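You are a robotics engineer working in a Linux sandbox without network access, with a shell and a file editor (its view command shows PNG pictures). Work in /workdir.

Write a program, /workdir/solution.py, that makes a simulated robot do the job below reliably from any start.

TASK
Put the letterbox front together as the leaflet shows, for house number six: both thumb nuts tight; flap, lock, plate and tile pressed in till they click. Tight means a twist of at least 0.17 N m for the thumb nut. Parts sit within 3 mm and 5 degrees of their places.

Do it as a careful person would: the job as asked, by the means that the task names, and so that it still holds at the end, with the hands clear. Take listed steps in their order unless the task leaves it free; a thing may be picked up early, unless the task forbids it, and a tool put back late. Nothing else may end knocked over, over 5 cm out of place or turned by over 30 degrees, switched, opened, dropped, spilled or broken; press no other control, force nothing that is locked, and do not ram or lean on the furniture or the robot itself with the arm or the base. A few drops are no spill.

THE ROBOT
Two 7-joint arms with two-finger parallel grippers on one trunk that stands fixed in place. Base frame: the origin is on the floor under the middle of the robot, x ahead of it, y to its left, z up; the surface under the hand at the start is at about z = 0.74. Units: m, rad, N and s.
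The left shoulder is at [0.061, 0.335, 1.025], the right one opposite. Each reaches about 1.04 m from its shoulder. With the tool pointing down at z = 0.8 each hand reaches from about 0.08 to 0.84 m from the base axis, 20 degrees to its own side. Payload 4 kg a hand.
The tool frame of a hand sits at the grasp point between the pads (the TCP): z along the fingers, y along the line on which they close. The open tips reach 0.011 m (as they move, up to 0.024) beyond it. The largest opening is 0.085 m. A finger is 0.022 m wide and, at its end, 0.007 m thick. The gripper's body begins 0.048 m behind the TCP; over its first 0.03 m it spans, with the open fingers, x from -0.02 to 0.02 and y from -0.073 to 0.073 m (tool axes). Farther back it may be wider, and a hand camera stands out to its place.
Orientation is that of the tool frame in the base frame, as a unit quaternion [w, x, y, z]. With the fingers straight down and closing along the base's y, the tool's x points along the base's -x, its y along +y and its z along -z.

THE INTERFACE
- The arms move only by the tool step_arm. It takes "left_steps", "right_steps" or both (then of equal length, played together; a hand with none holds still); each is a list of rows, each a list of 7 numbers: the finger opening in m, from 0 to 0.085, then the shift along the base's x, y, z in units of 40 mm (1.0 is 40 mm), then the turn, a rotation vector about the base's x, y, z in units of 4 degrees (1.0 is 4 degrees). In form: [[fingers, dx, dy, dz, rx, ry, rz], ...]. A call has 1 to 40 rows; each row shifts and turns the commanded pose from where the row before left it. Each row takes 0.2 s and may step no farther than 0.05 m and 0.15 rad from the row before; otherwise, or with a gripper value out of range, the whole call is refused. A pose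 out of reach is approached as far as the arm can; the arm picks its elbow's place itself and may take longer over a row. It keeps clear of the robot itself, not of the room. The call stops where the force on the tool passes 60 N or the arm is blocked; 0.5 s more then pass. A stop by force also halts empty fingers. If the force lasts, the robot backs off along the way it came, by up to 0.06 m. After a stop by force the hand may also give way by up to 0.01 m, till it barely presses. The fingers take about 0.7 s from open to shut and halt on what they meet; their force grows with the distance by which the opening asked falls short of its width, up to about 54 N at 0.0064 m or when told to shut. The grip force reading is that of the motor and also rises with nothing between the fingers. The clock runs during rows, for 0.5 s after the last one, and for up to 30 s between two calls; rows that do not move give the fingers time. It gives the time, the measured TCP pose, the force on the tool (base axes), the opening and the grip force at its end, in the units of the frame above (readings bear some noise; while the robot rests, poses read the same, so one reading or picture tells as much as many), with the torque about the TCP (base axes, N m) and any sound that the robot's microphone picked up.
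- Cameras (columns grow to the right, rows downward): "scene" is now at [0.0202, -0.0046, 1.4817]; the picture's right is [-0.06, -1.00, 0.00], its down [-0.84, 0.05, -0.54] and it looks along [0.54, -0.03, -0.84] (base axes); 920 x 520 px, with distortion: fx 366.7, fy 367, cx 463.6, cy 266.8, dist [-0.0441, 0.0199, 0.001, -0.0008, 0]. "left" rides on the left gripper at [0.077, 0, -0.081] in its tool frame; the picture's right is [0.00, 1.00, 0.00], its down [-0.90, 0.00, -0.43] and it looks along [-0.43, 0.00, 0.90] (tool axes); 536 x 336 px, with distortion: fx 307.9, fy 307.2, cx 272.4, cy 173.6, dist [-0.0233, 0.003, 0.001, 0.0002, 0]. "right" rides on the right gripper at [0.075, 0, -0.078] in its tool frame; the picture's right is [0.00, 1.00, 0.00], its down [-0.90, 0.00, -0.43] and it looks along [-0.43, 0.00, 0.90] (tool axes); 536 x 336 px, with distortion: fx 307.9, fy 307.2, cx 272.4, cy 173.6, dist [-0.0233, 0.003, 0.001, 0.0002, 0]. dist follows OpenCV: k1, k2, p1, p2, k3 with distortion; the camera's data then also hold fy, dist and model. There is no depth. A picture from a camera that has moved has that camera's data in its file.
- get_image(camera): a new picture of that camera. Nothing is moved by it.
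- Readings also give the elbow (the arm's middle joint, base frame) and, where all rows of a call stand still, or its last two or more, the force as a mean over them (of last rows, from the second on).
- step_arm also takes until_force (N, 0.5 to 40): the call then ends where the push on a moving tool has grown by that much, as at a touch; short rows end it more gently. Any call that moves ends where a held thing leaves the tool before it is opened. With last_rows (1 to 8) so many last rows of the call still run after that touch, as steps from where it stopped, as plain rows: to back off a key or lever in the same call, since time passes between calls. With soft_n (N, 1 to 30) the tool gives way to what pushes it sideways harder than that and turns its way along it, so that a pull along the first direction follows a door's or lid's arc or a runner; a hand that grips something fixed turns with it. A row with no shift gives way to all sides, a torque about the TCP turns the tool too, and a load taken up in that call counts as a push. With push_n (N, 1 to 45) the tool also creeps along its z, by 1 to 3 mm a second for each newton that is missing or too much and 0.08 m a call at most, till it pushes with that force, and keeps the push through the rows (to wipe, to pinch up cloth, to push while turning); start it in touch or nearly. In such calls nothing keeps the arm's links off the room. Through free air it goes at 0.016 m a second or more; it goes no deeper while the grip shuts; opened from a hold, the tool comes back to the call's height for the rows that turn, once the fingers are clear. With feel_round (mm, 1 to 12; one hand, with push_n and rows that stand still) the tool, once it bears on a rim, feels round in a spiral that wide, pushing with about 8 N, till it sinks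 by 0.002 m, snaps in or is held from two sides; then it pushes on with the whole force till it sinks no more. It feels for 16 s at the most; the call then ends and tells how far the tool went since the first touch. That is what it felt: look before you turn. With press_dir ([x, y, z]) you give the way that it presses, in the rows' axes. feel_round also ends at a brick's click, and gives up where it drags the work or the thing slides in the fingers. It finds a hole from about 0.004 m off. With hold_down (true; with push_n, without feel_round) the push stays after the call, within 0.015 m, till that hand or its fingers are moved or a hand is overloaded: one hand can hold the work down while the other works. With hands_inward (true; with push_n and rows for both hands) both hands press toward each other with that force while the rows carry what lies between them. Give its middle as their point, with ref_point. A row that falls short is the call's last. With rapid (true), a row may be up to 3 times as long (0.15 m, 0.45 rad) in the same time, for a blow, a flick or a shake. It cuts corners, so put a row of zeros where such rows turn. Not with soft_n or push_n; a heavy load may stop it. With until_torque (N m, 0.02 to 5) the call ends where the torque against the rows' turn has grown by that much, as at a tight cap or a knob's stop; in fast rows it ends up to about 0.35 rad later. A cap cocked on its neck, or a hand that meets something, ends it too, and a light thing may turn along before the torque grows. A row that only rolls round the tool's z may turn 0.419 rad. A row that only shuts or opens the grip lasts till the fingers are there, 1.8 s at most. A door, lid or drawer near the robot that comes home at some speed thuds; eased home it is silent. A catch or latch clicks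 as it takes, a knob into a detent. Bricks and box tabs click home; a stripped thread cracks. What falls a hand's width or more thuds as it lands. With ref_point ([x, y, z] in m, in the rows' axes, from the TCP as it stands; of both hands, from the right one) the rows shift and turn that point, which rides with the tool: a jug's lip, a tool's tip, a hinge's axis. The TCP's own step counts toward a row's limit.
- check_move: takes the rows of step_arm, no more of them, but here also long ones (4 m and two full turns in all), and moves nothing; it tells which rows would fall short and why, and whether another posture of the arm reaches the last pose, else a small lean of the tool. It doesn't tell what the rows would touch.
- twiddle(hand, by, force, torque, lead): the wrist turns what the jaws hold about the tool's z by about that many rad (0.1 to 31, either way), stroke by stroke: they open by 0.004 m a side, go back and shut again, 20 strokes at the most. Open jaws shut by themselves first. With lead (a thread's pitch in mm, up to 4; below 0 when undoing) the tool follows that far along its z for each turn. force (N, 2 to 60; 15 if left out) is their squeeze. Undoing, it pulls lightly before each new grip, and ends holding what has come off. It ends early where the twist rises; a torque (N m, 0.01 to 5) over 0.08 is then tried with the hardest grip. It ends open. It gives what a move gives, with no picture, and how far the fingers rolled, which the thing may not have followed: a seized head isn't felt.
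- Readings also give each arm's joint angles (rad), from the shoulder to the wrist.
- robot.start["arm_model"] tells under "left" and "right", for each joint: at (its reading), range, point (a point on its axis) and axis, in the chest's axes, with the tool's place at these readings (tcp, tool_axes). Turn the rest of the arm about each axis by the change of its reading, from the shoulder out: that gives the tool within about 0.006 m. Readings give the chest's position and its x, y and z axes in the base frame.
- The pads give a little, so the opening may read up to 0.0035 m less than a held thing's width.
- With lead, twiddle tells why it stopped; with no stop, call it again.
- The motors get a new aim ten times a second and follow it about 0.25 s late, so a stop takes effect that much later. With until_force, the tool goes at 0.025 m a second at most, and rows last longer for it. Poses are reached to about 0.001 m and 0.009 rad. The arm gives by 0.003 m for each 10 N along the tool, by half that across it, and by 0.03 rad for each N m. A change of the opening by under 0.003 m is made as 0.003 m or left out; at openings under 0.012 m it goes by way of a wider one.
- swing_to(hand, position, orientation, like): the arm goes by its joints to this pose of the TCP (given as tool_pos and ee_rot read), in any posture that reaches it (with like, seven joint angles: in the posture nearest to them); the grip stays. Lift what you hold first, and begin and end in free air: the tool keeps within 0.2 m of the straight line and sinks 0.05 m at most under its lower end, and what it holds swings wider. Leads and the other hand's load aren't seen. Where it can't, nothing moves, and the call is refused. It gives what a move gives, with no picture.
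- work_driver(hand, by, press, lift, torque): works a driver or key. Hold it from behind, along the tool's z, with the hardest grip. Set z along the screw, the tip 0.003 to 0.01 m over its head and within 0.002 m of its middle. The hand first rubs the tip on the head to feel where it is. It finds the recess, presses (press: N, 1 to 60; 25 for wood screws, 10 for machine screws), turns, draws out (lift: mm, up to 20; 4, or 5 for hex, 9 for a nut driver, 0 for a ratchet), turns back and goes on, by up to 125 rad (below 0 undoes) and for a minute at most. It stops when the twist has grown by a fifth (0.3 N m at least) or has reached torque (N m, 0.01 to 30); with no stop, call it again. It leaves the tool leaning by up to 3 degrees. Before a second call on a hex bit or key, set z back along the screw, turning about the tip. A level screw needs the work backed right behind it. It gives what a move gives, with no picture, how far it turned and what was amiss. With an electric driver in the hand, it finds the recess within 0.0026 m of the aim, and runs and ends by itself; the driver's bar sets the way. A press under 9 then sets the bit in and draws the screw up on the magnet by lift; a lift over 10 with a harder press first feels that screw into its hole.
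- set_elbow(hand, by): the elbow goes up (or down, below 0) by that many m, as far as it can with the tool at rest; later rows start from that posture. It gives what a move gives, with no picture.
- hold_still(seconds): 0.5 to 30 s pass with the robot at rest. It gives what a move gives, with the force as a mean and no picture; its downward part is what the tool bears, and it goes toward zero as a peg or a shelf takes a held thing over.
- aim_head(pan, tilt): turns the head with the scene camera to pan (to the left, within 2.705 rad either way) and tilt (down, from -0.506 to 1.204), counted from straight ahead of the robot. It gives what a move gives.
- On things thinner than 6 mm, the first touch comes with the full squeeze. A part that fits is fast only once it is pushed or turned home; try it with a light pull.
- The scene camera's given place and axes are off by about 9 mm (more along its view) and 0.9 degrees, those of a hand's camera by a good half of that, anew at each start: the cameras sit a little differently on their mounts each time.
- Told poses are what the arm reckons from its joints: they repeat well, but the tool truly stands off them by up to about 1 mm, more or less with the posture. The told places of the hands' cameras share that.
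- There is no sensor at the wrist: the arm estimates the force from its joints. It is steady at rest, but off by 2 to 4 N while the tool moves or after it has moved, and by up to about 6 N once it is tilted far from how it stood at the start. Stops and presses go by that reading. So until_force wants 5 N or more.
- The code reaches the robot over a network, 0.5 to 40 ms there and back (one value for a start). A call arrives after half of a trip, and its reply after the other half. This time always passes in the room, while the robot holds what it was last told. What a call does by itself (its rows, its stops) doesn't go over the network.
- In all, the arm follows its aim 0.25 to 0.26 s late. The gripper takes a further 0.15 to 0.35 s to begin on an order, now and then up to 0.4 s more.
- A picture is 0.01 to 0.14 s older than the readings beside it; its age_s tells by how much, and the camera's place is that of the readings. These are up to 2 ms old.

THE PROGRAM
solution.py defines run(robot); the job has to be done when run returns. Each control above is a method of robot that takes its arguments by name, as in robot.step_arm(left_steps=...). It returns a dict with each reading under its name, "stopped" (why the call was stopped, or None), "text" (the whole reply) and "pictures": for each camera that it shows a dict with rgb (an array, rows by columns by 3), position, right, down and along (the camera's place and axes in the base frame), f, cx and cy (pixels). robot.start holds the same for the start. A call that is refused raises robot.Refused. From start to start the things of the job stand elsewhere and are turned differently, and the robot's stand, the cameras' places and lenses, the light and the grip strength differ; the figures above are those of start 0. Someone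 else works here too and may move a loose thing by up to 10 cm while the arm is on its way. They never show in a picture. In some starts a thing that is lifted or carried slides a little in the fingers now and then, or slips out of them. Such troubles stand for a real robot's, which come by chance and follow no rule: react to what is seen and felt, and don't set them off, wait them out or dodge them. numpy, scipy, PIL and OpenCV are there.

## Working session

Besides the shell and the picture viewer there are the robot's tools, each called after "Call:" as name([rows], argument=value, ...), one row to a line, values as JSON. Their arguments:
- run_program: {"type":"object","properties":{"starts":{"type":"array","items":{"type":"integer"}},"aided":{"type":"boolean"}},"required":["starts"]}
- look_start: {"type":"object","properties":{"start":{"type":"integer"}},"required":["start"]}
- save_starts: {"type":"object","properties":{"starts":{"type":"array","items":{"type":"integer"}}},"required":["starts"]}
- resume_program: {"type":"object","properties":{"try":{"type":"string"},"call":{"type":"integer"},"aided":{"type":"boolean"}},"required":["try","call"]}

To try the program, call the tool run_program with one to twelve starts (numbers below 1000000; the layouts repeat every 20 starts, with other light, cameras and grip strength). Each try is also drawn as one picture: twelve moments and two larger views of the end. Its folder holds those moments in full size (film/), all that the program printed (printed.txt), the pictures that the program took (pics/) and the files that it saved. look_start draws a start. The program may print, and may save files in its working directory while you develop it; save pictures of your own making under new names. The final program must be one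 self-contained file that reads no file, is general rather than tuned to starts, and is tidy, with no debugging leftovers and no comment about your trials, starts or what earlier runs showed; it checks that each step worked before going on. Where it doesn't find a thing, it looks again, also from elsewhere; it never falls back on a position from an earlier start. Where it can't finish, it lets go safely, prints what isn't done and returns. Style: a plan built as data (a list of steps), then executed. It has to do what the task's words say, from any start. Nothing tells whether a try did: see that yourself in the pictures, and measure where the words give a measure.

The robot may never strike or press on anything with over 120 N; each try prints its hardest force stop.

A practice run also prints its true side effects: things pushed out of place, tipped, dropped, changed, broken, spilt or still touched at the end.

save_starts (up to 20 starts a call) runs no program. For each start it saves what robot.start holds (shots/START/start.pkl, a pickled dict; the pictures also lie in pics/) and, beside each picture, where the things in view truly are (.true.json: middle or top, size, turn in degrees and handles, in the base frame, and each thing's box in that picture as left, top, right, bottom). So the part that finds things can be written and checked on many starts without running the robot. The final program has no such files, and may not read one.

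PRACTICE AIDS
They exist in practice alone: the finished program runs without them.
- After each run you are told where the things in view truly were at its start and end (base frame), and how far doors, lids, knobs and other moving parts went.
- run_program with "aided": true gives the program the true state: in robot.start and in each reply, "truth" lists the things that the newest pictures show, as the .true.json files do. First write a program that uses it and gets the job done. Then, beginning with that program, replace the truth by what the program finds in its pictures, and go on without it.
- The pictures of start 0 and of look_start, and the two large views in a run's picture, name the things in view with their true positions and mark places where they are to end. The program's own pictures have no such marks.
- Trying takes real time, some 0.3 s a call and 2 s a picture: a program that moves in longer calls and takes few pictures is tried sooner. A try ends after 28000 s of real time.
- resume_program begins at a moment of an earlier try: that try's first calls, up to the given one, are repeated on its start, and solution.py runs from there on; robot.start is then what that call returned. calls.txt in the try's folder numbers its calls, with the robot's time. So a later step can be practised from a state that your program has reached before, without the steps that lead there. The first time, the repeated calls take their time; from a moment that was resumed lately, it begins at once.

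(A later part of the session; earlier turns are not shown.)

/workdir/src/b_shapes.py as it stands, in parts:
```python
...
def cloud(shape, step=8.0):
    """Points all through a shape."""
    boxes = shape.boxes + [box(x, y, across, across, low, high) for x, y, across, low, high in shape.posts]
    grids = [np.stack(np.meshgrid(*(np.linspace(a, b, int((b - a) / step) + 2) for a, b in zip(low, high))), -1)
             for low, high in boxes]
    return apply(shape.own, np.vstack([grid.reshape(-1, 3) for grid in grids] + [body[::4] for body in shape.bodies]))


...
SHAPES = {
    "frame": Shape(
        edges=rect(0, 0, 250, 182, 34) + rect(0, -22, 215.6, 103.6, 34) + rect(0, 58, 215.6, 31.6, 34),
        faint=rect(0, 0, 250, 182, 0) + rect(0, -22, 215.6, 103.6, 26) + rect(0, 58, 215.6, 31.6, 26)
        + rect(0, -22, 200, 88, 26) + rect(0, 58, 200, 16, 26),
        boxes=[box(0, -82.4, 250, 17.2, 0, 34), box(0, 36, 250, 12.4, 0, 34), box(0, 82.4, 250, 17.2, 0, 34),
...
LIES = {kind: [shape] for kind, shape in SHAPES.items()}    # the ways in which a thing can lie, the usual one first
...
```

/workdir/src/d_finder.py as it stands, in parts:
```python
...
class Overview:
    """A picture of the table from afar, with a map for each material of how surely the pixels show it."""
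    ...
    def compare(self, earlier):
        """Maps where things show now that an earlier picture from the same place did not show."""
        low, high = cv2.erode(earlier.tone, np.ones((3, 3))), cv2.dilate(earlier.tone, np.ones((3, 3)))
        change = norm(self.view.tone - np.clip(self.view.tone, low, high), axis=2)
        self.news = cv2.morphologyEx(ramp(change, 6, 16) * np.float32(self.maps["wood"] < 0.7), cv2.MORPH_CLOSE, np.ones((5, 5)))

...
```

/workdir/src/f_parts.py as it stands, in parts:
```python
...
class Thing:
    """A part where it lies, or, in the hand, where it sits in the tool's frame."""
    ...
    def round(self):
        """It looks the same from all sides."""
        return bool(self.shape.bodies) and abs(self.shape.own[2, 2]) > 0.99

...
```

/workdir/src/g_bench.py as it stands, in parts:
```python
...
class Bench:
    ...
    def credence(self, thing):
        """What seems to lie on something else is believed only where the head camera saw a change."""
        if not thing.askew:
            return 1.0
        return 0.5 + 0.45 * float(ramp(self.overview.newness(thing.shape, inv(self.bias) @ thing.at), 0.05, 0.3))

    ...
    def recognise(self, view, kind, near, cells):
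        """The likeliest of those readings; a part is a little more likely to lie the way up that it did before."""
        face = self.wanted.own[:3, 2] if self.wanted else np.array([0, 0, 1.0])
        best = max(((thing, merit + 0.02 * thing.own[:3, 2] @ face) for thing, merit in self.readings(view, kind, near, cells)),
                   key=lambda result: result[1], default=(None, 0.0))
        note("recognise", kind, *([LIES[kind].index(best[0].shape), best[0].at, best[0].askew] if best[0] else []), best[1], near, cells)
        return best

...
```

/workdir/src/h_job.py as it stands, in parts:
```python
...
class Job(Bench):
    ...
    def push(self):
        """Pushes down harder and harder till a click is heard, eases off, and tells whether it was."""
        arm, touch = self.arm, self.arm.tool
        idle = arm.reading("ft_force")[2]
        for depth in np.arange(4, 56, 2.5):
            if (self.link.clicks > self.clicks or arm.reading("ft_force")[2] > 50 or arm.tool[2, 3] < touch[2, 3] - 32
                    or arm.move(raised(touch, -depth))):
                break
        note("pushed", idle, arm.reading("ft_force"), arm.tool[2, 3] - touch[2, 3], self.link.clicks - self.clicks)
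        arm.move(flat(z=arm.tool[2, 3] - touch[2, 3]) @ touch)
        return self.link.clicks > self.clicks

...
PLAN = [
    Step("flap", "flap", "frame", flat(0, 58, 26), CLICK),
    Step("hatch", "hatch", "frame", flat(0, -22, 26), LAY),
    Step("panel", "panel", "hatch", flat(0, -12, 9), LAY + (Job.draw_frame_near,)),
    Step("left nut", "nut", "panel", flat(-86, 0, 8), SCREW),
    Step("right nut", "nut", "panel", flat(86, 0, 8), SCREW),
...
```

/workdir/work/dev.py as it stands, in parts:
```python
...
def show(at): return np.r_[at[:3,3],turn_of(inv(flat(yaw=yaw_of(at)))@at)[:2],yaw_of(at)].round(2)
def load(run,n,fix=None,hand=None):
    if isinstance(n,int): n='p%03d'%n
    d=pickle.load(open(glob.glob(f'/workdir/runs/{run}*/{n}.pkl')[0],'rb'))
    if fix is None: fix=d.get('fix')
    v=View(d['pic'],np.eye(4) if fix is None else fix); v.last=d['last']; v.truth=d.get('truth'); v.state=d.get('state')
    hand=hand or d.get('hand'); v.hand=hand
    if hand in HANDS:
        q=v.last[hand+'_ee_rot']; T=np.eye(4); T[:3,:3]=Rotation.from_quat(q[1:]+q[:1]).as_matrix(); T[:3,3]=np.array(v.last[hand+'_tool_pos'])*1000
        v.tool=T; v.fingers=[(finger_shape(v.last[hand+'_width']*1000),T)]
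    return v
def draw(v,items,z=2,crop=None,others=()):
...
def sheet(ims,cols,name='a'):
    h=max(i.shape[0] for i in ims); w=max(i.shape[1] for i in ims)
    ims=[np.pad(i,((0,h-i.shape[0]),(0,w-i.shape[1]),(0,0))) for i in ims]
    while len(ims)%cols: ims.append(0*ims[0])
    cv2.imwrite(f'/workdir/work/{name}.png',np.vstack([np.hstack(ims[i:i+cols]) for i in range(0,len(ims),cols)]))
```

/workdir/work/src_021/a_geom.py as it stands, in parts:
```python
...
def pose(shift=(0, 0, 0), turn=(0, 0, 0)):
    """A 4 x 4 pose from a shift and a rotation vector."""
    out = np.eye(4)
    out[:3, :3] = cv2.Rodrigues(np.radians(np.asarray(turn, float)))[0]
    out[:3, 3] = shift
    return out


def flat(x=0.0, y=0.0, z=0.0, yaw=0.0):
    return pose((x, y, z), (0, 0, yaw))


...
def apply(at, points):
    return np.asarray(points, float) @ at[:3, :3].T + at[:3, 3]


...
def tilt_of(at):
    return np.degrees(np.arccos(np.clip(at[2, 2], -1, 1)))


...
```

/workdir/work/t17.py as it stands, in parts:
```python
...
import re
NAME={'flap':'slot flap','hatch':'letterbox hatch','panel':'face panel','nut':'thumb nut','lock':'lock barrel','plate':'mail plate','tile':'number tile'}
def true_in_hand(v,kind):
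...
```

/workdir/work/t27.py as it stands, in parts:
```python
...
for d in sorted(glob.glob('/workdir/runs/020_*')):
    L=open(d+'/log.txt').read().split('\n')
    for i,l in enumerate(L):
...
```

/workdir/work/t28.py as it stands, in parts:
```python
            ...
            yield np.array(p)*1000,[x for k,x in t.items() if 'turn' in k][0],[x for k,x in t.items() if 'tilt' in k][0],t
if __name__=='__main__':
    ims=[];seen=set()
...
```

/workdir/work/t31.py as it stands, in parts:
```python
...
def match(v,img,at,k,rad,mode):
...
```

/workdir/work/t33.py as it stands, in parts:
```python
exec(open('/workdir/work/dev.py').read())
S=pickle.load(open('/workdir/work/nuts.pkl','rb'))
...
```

```bash
cd /workdir && sed -i 's/touch\[2, 3\] - 32/touch[2, 3] - 22/' src/h_job.py && cat > work/t34.py <<'E'
# replay recognise on logged hunts
exec(open('/workdir/work/dev.py').read())
import re
from multiprocessing import Pool
KEY={'flap':'flap','hatch':'hatch','panel':'face panel','nut':'nut','lock':'lock','plate':'plate','tile':'tile'}
def setup(run,n,scenes,stepname):
    v=load(run,n); s=v.state
    j=Job.__new__(Job); j.frame=s['frame']; j.bias=s['bias']
    j.fitted={k:Thing(kind,at) for k,(kind,at) in s['fitted'].items()}
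    th=lambda t: Thing(t[0],t[1],LIES[t[0]][t[2]],t[3])
    j.loose=[th(t) for t in s['loose']]; j.wanted=s['wanted'] and th(s['wanted'])
    j.step=[x for x in PLAN if x.name==stepname][0]
    j.overview=Overview(load(run,scenes[-1])); j.overview.compare(load(run,scenes[0]))
    return v,j
def job(a):
    run,n,scenes,stepname,kind,near,cells,old=a
    v,j=setup(run,n,scenes,stepname)
    t,m=j.recognise(v,kind,near,cells)
    if t is None: return run,n,kind,cells,0,None,None,old,None,None
    c=apply(t.own,(np.array(cloud(SHAPES[kind]).min(0))+cloud(SHAPES[kind]).max(0))/2)
    T=[x for x in v.truth or [] if KEY[kind] in x['name'] and 'rest' not in x['name']]
    if not T: return run,n,kind,cells,m,99,None,old,t,None
    x=min(T,key=lambda x:norm(np.array(x['centre'])*1000-c))
    d=np.array(x['centre'])*1000-c
    return run,n,kind,cells,m,norm(d),abs(tilt_of(t.own)-x['tilt']),old,t,x
def jobs(pattern,kinds):
    out=[]
    for d in sorted(glob.glob('/workdir/runs/'+pattern)):
        run=os.path.basename(d); scenes=[]; cnt={}
        for l in open(d+'/log.txt'):
            if l.startswith('# STEP'): step=l[7:].strip(); scenes=[]
            m=re.match(r'  \[(\d+)\] picture (\w+)',l)
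            if m:
                n=int(m.group(1))
                if m.group(2)=='scene': scenes=scenes+[n]
            m=re.match(r'# recognise (\w+) .*?([\d.]+) \[([^\]]*)\] (\d)$',l.strip())
            if m and m.group(1) in kinds:
                p=list(map(float,m.group(3).split())); cnt[step]=cnt.get(step,0)+1
                if cnt[step]<=8: out.append((run,n,scenes,step,m.group(1),flat(*p[:3],p[5])@pose(turn=(p[3],p[4],0)),int(m.group(4)),float(m.group(2))))
    return out
if __name__=='__main__':
    J=jobs(sys.argv[1],sys.argv[2].split(','))
    with Pool(2) as p: R=p.map(job,J,1)
    pickle.dump([r[:8] for r in R],open('/workdir/work/rec.pkl','wb'))
    for kind in sys.argv[2].split(','):
        ok=lambda r: r[5] is not None and r[5]<7 and r[6]<(8 if kind in('flap','hatch','panel') else 25)
        print(kind,'right',np.sort([r[4] for r in R if r[2]==kind and ok(r)]).round(2))
        for r in R:
            if r[2]==kind and not ok(r) and r[4]>0.4: print('   wrong',r[0],r[1],r[3],'m %.2f err %.0f'%r[4:6],'believed',show(r[8].at).round(),'lie',LIES[kind].index(r[8].shape),'truth',r[9] and ((np.array(r[9]['centre'])*1000).round(),r[9]['tilt']))
E
time python3 work/t34.py '02[01]_*' nut,flap,lock,plate,tile
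```

```text
nut right [0.72 0.76 0.76 0.79 0.79 0.79 0.79 0.8  0.81 0.81 0.84 0.87 0.9  0.9  0.91 0.92 0.93 0.95 0.95 0.96 0.96 0.97 0.97 0.97 0.99 0.99 1.   1.04 1.04 1.04 1.04 1.05 1.06 1.06 1.07 1.08 1.08 1.08 1.09
 1.1  1.1 ]Traceback (most recent call last):
  File "/workdir/work/t34.py", line 49, in <module>
    if r[2]==kind and not ok(r) and r[4]>0.4: print('   wrong',r[0],r[1],r[3],'m %.2f err %.0f'%r[4:6],'believed',show(r[8].at).round(),'lie',LIES[kind].index(r[8].shape),'truth',r[9] and ((np.array(r[9]['centre'])*1000).round(),r[9]['tilt']))
                                                                                                                                              ~~~~~~~~~~~~~~~~^^^^^^^^^^^^
ValueError: Shape(edges=[], bodies=[array([[ 8.  ,  0.  ,  0.  ],
       [ 7.93,  1.04,  0.  ],
       [ 7.73,  2.07,  0.  ],
       [ 7.39,  3.06,  0.  ],
       [ 6.93,  4.  ,  0.  ],
       [ 6.35,  4.87,  0.  ],
       [ 5.66,  5.66,  0.  ],
       [ 4.87,  6.35,  0.  ],
       [ 4.  ,  6.93,  0.  ],
       [ 3.06,  7.39,  0.  ],
       [ 2.07,  7.73,  0.  ],
       [ 1.04,  7.93,  0.  ],
       [ 0.  ,  8.  ,  0.  ],
       [-1.04,  7.93,  0.  ],
       [-2.07,  7.73,  0.  ],
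       [-3.06,  7.39,  0.  ],
       [-4.  ,  6.93,  0.  ],
       [-4.87,  6.35,  0.  ],
       [-5.66,  5.66,  0.  ],
       [-6.35,  4.87,  0.  ],
       [-6.93,  4.  ,  0.  ],
       [-7.39,  3.06,  0.  ],
       [-7.73,  2.07,  0.  ],
       [-7.93,  1.04,  0.  ],
       [-8.  ,  0.  ,  0.  ],
       [-7.93, -1.04,  0.  ],
       [-7.73, -2.07,  0.  ],
       [-7.39, -3.06,  0.  ],
       [-6.93, -4.  ,  0.  ],
       [-6.35, -4.87,  0.  ],
       [-5.66, -5.66,  0.  ],
       [-4.87, -6.35,  0.  ],
       [-4.  , -6.93,  0.  ],
       [-3.06, -7.39,  0.  ],
       [-2.07, -7.73,  0.  ],
       [-1.04, -7.93,  0.  ],
       [-0.  , -8.  ,  0.  ],
       [ 1.04, -7.93,  0.  ],
       [ 2.07, -7.73,  0.  ],
       [ 3.06, -7.39,  0.  ],
       [ 4.  , -6.93,  0.  ],
       [ 4.87, -6.35,  0.  ],
       [ 5.66, -5.66,  0.  ],
       [ 6.35, -4.87,  0.  ],
       [ 6.93, -4.  ,  0.  ],
       [ 7.39, -3.06,  0.  ],
       [ 7.73, -2.07,  0.  ],
       [ 7.93, -1.04,  0.  ],
       [ 8.  ,  0.  ,  4.  ],
       [ 7.93,  1.04,  4.  ],
       [ 7.73,  2.07,  4.  ],
       [ 7.39,  3.06,  4.  ],
       [ 6.93,  4.  ,  4.  ],
       [ 6.35,  4.87,  4.  ],
       [ 5.66,  5.66,  4.  ],
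       [ 4.87,  6.35,  4.  ],
       [ 4.  ,  6.93,  4.  ],
       [ 3.06,  7.39,  4.  ],
       [ 2.07,  7.73,  4.  ],
       [ 1.04,  7.93,  4.  ],
       [ 0.  ,  8.  ,  4.  ],
       [-1.04,  7.93,  4.  ],
       [-2.07,  7.73,  4.  ],
       [-3.06,  7.39,  4.  ],
       [-4.  ,  6.93,  4.  ],
       [-4.87,  6.35,  4.  ],
       [-5.66,  5.66,  4.  ],
       [-6.35,  4.87,  4.  ],
       [-6.93,  4.  ,  4.  ],
       [-7.39,  3.06,  4.  ],
       [-7.73,  2.07,  4.  ],
       [-7.93,  1.04,  4.  ],
       [-8.  ,  0.  ,  4.  ],
       [-7.93, -1.04,  4.  ],
       [-7.73, -2.07,  4.  ],
       [-7.39, -3.06,  4.  ],
       [-6.93, -4.  ,  4.  ],
       [-6.35, -4.87,  4.  ],
       [-5.66, -5.66,  4.  ],
       [-4.87, -6.35,  4.  ],
       [-4.  , -6.93,  4.  ],
       [-3.06, -7.39,  4.  ],
       [-2.07, -7.73,  4.  ],
       [-1.04, -7.93,  4.  ],
       [-0.  , -8.  ,  4.  ],
       [ 1.04, -7.93,  4.  ],
       [ 2.07, -7.73,  4.  ],
       [ 3.06, -7.39,  4.  ],
       [ 4.  , -6.93,  4.  ],
       [ 4.87, -6.35,  4.  ],
       [ 5.66, -5.66,  4.  ],
       [ 6.35, -4.87,  4.  ],
       [ 6.93, -4.  ,  4.  ],
       [ 7.39, -3.06,  4.  ],
       [ 7.73, -2.07,  4.  ],
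       [ 7.93, -1.04,  4.  ]]), array([[ 12.15,   0.  ,   4.5 ],
       [ 12.05,   1.59,   4.5 ],
       [ 11.74,   3.14,   4.5 ],
       [ 11.23,   4.65,   4.5 ],
       [ 10.52,   6.07,   4.5 ],
       [  9.64,   7.4 ,   4.5 ],
       [  8.59,   8.59,   4.5 ],
       [  7.4 ,   9.64,   4.5 ],
       [  6.08,  10.52,   4.5 ],
       [  4.65,  11.23,   4.5 ],
       [  3.14,  11.74,   4.5 ],
       [  1.59,  12.05,   4.5 ],
       [  0.  ,  12.15,   4.5 ],
       [ -1.59,  12.05,   4.5 ],
       [ -3.14,  11.74,   4.5 ],
       [ -4.65,  11.23,   4.5 ],
       [ -6.07,  10.52,   4.5 ],
       [ -7.4 ,   9.64,   4.5 ],
       [ -8.59,   8.59,   4.5 ],
       [ -9.64,   7.4 ,   4.5 ],
       [-10.52,   6.07,   4.5 ],
       [-11.23,   4.65,   4.5 ],
       [-11.74,   3.14,   4.5 ],
       [-12.05,   1.59,   4.5 ],
       [-12.15,   0.  ,   4.5 ],
       [-12.05,  -1.59,   4.5 ],
       [-11.74,  -3.14,   4.5 ],
       [-11.23,  -4.65,   4.5 ],
       [-10.52,  -6.07,   4.5 ],
       [ -9.64,  -7.4 ,   4.5 ],
       [ -8.59,  -8.59,   4.5 ],
       [ -7.4 ,  -9.64,   4.5 ],
       [ -6.08, -10.52,   4.5 ],
       [ -4.65, -11.23,   4.5 ],
       [ -3.14, -11.74,   4.5 ],
       [ -1.59, -12.05,   4.5 ],
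       [ -0.  , -12.15,   4.5 ],
       [  1.59, -12.05,   4.5 ],
       [  3.14, -11.74,   4.5 ],
       [  4.65, -11.23,   4.5 ],
       [  6.08, -10.52,   4.5 ],
       [  7.4 ,  -9.64,   4.5 ],
       [  8.59,  -8.59,   4.5 ],
       [  9.64,  -7.4 ,   4.5 ],
       [ 10.52,  -6.08,   4.5 ],
       [ 11.23,  -4.65,   4.5 ],
       [ 11.74,  -3.14,   4.5 ],
       [ 12.05,  -1.59,   4.5 ],
       [ 12.15,   0.  ,  17.3 ],
       [ 12.05,   1.59,  17.3 ],
       [ 11.74,   3.14,  17.3 ],
       [ 11.23,   4.65,  17.3 ],
       [ 10.52,   6.07,  17.3 ],
       [  9.64,   7.4 ,  17.3 ],
       [  8.59,   8.59,  17.3 ],
       [  7.4 ,   9.64,  17.3 ],
       [  6.08,  10.52,  17.3 ],
       [  4.65,  11.23,  17.3 ],
       [  3.14,  11.74,  17.3 ],
       [  1.59,  12.05,  17.3 ],
       [  0.  ,  12.15,  17.3 ],
       [ -1.59,  12.05,  17.3 ],
       [ -3.14,  11.74,  17.3 ],
       [ -4.65,  11.23,  17.3 ],
       [ -6.07,  10.52,  17.3 ],
       [ -7.4 ,   9.64,  17.3 ],
       [ -8.59,   8.59,  17.3 ],
       [ -9.64,   7.4 ,  17.3 ],
       [-10.52,   6.07,  17.3 ],
       [-11.23,   4.65,  17.3 ],
       [-11.74,   3.14,  17.3 ],
       [-12.05,   1.59,  17.3 ],
       [-12.15,   0.  ,  17.3 ],
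       [-12.05,  -1.59,  17.3 ],
       [-11.74,  -3.14,  17.3 ],
       [-11.23,  -4.65,  17.3 ],
       [-10.52,  -6.07,  17.3 ],
       [ -9.64,  -7.4 ,  17.3 ],
       [ -8.59,  -8.59,  17.3 ],
       [ -7.4 ,  -9.64,  17.3 ],
       [ -6.08, -10.52,  17.3 ],
       [ -4.65, -11.23,  17.3 ],
       [ -3.14, -11.74,  17.3 ],
       [ -1.59, -12.05,  17.3 ],
       [ -0.  , -12.15,  17.3 ],
       [  1.59, -12.05,  17.3 ],
       [  3.14, -11.74,  17.3 ],
       [  4.65, -11.23,  17.3 ],
       [  6.08, -10.52,  17.3 ],
       [  7.4 ,  -9.64,  17.3 ],
       [  8.59,  -8.59,  17.3 ],
       [  9.64,  -7.4 ,  17.3 ],
       [ 10.52,  -6.08,  17.3 ],
       [ 11.23,  -4.65,  17.3 ],
       [ 11.74,  -3.14,  17.3 ],
       [ 12.05,  -1.59,  17.3 ],
       [ 10.5 ,   0.  ,  18.6 ],
       [ 10.41,   1.37,  18.6 ],
       [ 10.14,   2.72,  18.6 ],
       [  9.7 ,   4.02,  18.6 ],
       [  9.09,   5.25,  18.6 ],
       [  8.33,   6.39,  18.6 ],
       [  7.42,   7.42,  18.6 ],
       [  6.39,   8.33,  18.6 ],
       [  5.25,   9.09,  18.6 ],
       [  4.02,   9.7 ,  18.6 ],
       [  2.72,  10.14,  18.6 ],
       [  1.37,  10.41,  18.6 ],
       [  0.  ,  10.5 ,  18.6 ],
       [ -1.37,  10.41,  18.6 ],
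       [ -2.72,  10.14,  18.6 ],
       [ -4.02,   9.7 ,  18.6 ],
       [ -5.25,   9.09,  18.6 ],
       [ -6.39,   8.33,  18.6 ],
       [ -7.42,   7.42,  18.6 ],
       [ -8.33,   6.39,  18.6 ],
       [ -9.09,   5.25,  18.6 ],
       [ -9.7 ,   4.02,  18.6 ],
       [-10.14,   2.72,  18.6 ],
       [-10.41,   1.37,  18.6 ],
       [-10.5 ,   0.  ,  18.6 ],
       [-10.41,  -1.37,  18.6 ],
       [-10.14,  -2.72,  18.6 ],
       [ -9.7 ,  -4.02,  18.6 ],
       [ -9.09,  -5.25,  18.6 ],
       [ -8.33,  -6.39,  18.6 ],
       [ -7.42,  -7.42,  18.6 ],
       [ -6.39,  -8.33,  18.6 ],
       [ -5.25,  -9.09,  18.6 ],
       [ -4.02,  -9.7 ,  18.6 ],
       [ -2.72, -10.14,  18.6 ],
       [ -1.37, -10.41,  18.6 ],
       [ -0.  , -10.5 ,  18.6 ],
       [  1.37, -10.41,  18.6 ],
       [  2.72, -10.14,  18.6 ],
       [  4.02,  -9.7 ,  18.6 ],
       [  5.25,  -9.09,  18.6 ],
       [  6.39,  -8.33,  18.6 ],
       [  7.42,  -7.42,  18.6 ],
       [  8.33,  -6.39,  18.6 ],
       [  9.09,  -5.25,  18.6 ],
       [  9.7 ,  -4.02,  18.6 ],
       [ 10.14,  -2.72,  18.6 ],
       [ 10.41,  -1.37,  18.6 ],
       [  6.  ,   0.  ,  20.  ],
       [  5.95,   0.78,  20.  ],
       [  5.8 ,   1.55,  20.  ],
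       [  5.54,   2.3 ,  20.  ],
       [  5.2 ,   3.  ,  20.  ],
       [  4.76,   3.65,  20.  ],
       [  4.24,   4.24,  20.  ],
       [  3.65,   4.76,  20.  ],
       [  3.  ,   5.2 ,  20.  ],
       [  2.3 ,   5.54,  20.  ],
       [  1.55,   5.8 ,  20.  ],
       [  0.78,   5.95,  20.  ],
       [  0.  ,   6.  ,  20.  ],
       [ -0.78,   5.95,  20.  ],
       [ -1.55,   5.8 ,  20.  ],
       [ -2.3 ,   5.54,  20.  ],
       [ -3.  ,   5.2 ,  20.  ],
       [ -3.65,   4.76,  20.  ],
       [ -4.24,   4.24,  20.  ],
       [ -4.76,   3.65,  20.  ],
       [ -5.2 ,   3.  ,  20.  ],
       [ -5.54,   2.3 ,  20.  ],
       [ -5.8 ,   1.55,  20.  ],
       [ -5.95,   0.78,  20.  ],
       [ -6.  ,   0.  ,  20.  ],
       [ -5.95,  -0.78,  20.  ],
       [ -5.8 ,  -1.55,  20.  ],
       [ -5.54,  -2.3 ,  20.  ],
       [ -5.2 ,  -3.  ,  20.  ],
       [ -4.76,  -3.65,  20.  ],
       [ -4.24,  -4.24,  20.  ],
       [ -3.65,  -4.76,  20.  ],
       [ -3.  ,  -5.2 ,  20.  ],
       [ -2.3 ,  -5.54,  20.  ],
       [ -1.55,  -5.8 ,  20.  ],
       [ -0.78,  -5.95,  20.  ],
       [ -0.  ,  -6.  ,  20.  ],
       [  0.78,  -5.95,  20.  ],
       [  1.55,  -5.8 ,  20.  ],
       [  2.3 ,  -5.54,  20.  ],
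       [  3.  ,  -5.2 ,  20.  ],
       [  3.65,  -4.76,  20.  ],
       [  4.24,  -4.24,  20.  ],
       [  4.76,  -3.65,  20.  ],
       [  5.2 ,  -3.  ,  20.  ],
       [  5.54,  -2.3 ,  20.  ],
       [  5.8 ,  -1.55,  20.  ],
       [  5.95,  -0.78,  20.  ]])], boxes=[], posts=[], faint=[], own=array([[  0.  ,   0.  ,   1.  , -10.  ],
       [  0.  ,   1.  ,   0.  ,  -0.  ],
       [ -1.  ,   0.  ,   0.  ,  12.15],
       [  0.  ,   0.  ,   0.  ,   1.  ]])) is not in list

real	3m13.499s
user	6m3.909s
sys	0m2.501s
```

```bash
cd /workdir && python3 - <<'E'
s=open('work/t34.py').read()
s=s.replace("old,t,None","old,(t.at,LIES[kind].index(t.shape)),None").replace("old,t,x","old,(t.at,LIES[kind].index(t.shape)),x").replace("show(r[8].at).round(),'lie',LIES[kind].index(r[8].shape)","show(r[8][0]).round(),'lie',r[8][1]")
open('work/t34.py','w').write(s)
E
time python3 work/t34.py '02[01]_*' nut,flap,lock,plate,tile 2>&1 | cut -c1-200 | head -70
```

```text
nut right [0.72 0.76 0.76 0.79 0.79 0.79 0.79 0.8  0.81 0.81 0.84 0.87 0.9  0.9  0.91 0.92 0.93 0.95 0.95 0.96 0.96 0.97 0.97 0.97 0.99 0.99 1.   1.04 1.04 1.04 1.04 1.05 1.06 1.06 1.07 1.08 1.08 1.08
 1.1  1.1 ]
   wrong 021_start40 245 2 m 0.63 err 456 believed [ 108. -513.  740.    0.    0.   40.] lie 1 truth (array([ 429., -189.,  750.]), 0)
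   wrong 021_start40 248 2 m 0.68 err 363 believed [ 189. -462.  740.    0.    0.   -0.] lie 0 truth (array([ 429., -189.,  750.]), 0)
   wrong 021_start40 254 1 m 0.47 err 363 believed [ 165. -439.  740.    0.    0.   -0.] lie 0 truth (array([ 429., -189.,  750.]), 0)
   wrong 021_start40 257 2 m 0.52 err 376 believed [ 156. -448.  740.    0.    0.   -0.] lie 0 truth (array([ 429., -189.,  750.]), 0)
   wrong 021_start40 260 1 m 0.53 err 372 believed [ 160. -445.  740.    0.    0.   -0.] lie 0 truth (array([ 429., -189.,  750.]), 0)
   wrong 021_start40 268 2 m 0.69 err 35 believed [ 458. -169.  740.    0.    0.   -0.] lie 0 truth (array([ 429., -189.,  750.]), 0)
   wrong 021_start40 271 1 m 0.60 err 34 believed [ 457. -171.  740.    0.    0.  -10.] lie 1 truth (array([ 429., -189.,  750.]), 0)
   wrong 021_start41 159 2 m 0.55 err 88 believed [ 500. -151.  777.   19.   -8.  -14.] lie 1 truth (array([515., -69., 797.]), 90)
   wrong 021_start41 162 1 m 0.45 err 92 believed [ 503. -156.  780.   26.  -11.    2.] lie 0 truth (array([515., -69., 797.]), 90)
   wrong 021_start41 165 2 m 0.46 err 97 believed [ 458. -142.  782.   34.    4.   -1.] lie 0 truth (array([515., -69., 797.]), 90)
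   wrong 021_start41 168 1 m 0.48 err 108 believed [ 423. -116.  784.   35.    3. -114.] lie 1 truth (array([515., -69., 797.]), 90)
   wrong 021_start43 240 2 m 0.72 err 4 believed [ 628.   64.  791.   -0.    1. -164.] lie 1 truth (array([626.,  63., 800.]), 0)
   wrong 021_start47 304 2 m 0.81 err 8 believed [372.  41. 783.   0.  -0. -91.] lie 0 truth (array([375.,  40., 800.]), 0)
   wrong 021_start47 307 1 m 0.77 err 8 believed [372.  40. 783.   2.  -1. -91.] lie 0 truth (array([375.,  40., 800.]), 0)
   wrong 021_start47 373 1 m 0.92 err 2 believed [ 561. -163.  740.    0.    0.   -0.] lie 0 truth (array([ 561., -162.,  752.]), 90)
   wrong 021_start47 401 2 m 0.81 err 641 believed [  83. -530.  740.    0.    0. -140.] lie 1 truth (array([375.,  39., 794.]), 0)
   wrong 021_start47 404 1 m 0.55 err 634 believed [ 114. -537.  740.    0.    0.   -0.] lie 1 truth (array([375.,  39., 794.]), 0)
   wrong 021_start47 407 2 m 0.48 err 308 believed [ 415. -263.  740.    0.    0.  -80.] lie 1 truth (array([375.,  39., 794.]), 0)
   wrong 021_start51 176 2 m 0.65 err 7 believed [462.  69. 783.  -2.   1.   0.] lie 0 truth (array([457.,  65., 793.]), 90)
flap right [0.73 0.81 0.83 0.88 0.91 0.92 0.95 0.95 0.95 0.96 0.97 0.98 0.98]
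   wrong 021_start40 53 2 m 0.78 err 71 believed [484. -15. 759.  -7.  -8. -90.] lie 0 truth (array([516., -77., 774.]), 13)
   wrong 021_start40 56 1 m 0.75 err 17 believed [515. -63. 759.   2.  14.  93.] lie 0 truth (array([516., -77., 774.]), 13)
   wrong 021_start40 78 2 m 0.89 err 3 believed [356. -55. 742.  10.   1.  91.] lie 0 truth (array([356., -54., 750.]), 0)
   wrong 021_start47 55 2 m 0.88 err 55 believed [452. -62. 775.   0.  -0. -91.] lie 0 truth (array([ 475., -111.,  784.]), 0)
   wrong 021_start47 58 1 m 0.84 err 78 believed [483. -33. 774.   3.   0. -91.] lie 0 truth (array([ 475., -111.,  784.]), 0)
   wrong 021_start58 57 2 m 0.80 err 19 believed [534.  49. 786.   0.   2.  90.] lie 0 truth (array([539.,  51., 778.]), 0)
   wrong 021_start58 60 1 m 0.76 err 21 believed [538.  37. 783.  -0.   0. -91.] lie 0 truth (array([539.,  51., 778.]), 0)
lock right [0.72 0.73 0.8  0.8  0.81 0.81 0.81 0.82 0.82 0.82 0.85 0.85 0.87 0.87 0.87 0.88 0.89 0.9  0.9  0.92 0.92 0.93]
   wrong 021_start42 351 2 m 0.51 err 229 believed [383. 300. 740.  -0.  -0.  -1.] lie 0 truth (array([510., 490., 760.]), 0)
   wrong 021_start42 354 1 m 0.48 err 228 believed [384. 300. 740.  -0.  -0.  -2.] lie 0 truth (array([510., 490., 760.]), 0)
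   wrong 021_start42 357 2 m 0.71 err 11 believed [404. -16. 783.   0.   1.   0.] lie 1 truth (array([399., -24., 790.]), 47)
   wrong 021_start42 360 1 m 0.69 err 13 believed [405. -16. 783.  -1.   0.  -0.] lie 1 truth (array([399., -24., 790.]), 47)
   wrong 021_start42 380 2 m 0.70 err 13 believed [405. -16. 783.  -3.  -0.  -0.] lie 1 truth (array([399., -24., 790.]), 47)
   wrong 021_start42 383 1 m 0.68 err 7 believed [401. -17. 775.  -0.  -0.  -0.] lie 1 truth (array([399., -24., 790.]), 47)
plate right [0.99 1.05 1.17 1.31]
   wrong 021_start58 442 2 m 0.43 err 295 believed [ 596. -166.  740.   -0.    0. -160.] lie 3 truth (array([460.,  92., 790.]), 12)
tile right [1.21 1.21 1.35 1.37 1.42 1.47]
real	3m21.967s
user	6m12.197s
sys	0m2.731s
```

```bash
cd /workdir && cat > work/t35.py <<'E'
exec(open('/workdir/work/dev.py').read())
ims=[]
for a in sys.argv[1:]:
    r,n=a.split('/'); v=load(r,int(n)); im=draw(v,[],z=1); im=cv2.resize(im,(536,336)); cv2.putText(im,a,(2,14),0,.5,(255,255,255),1); ims.append(im)
sheet(ims,3)
E
python3 work/t35.py 021_start40/56 021_start47/58 021_start58/60 021_start40/248 021_start47/401 021_start40/268 021_start43/240 021_start47/307 021_start42/360
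```

```text
(no output)
```

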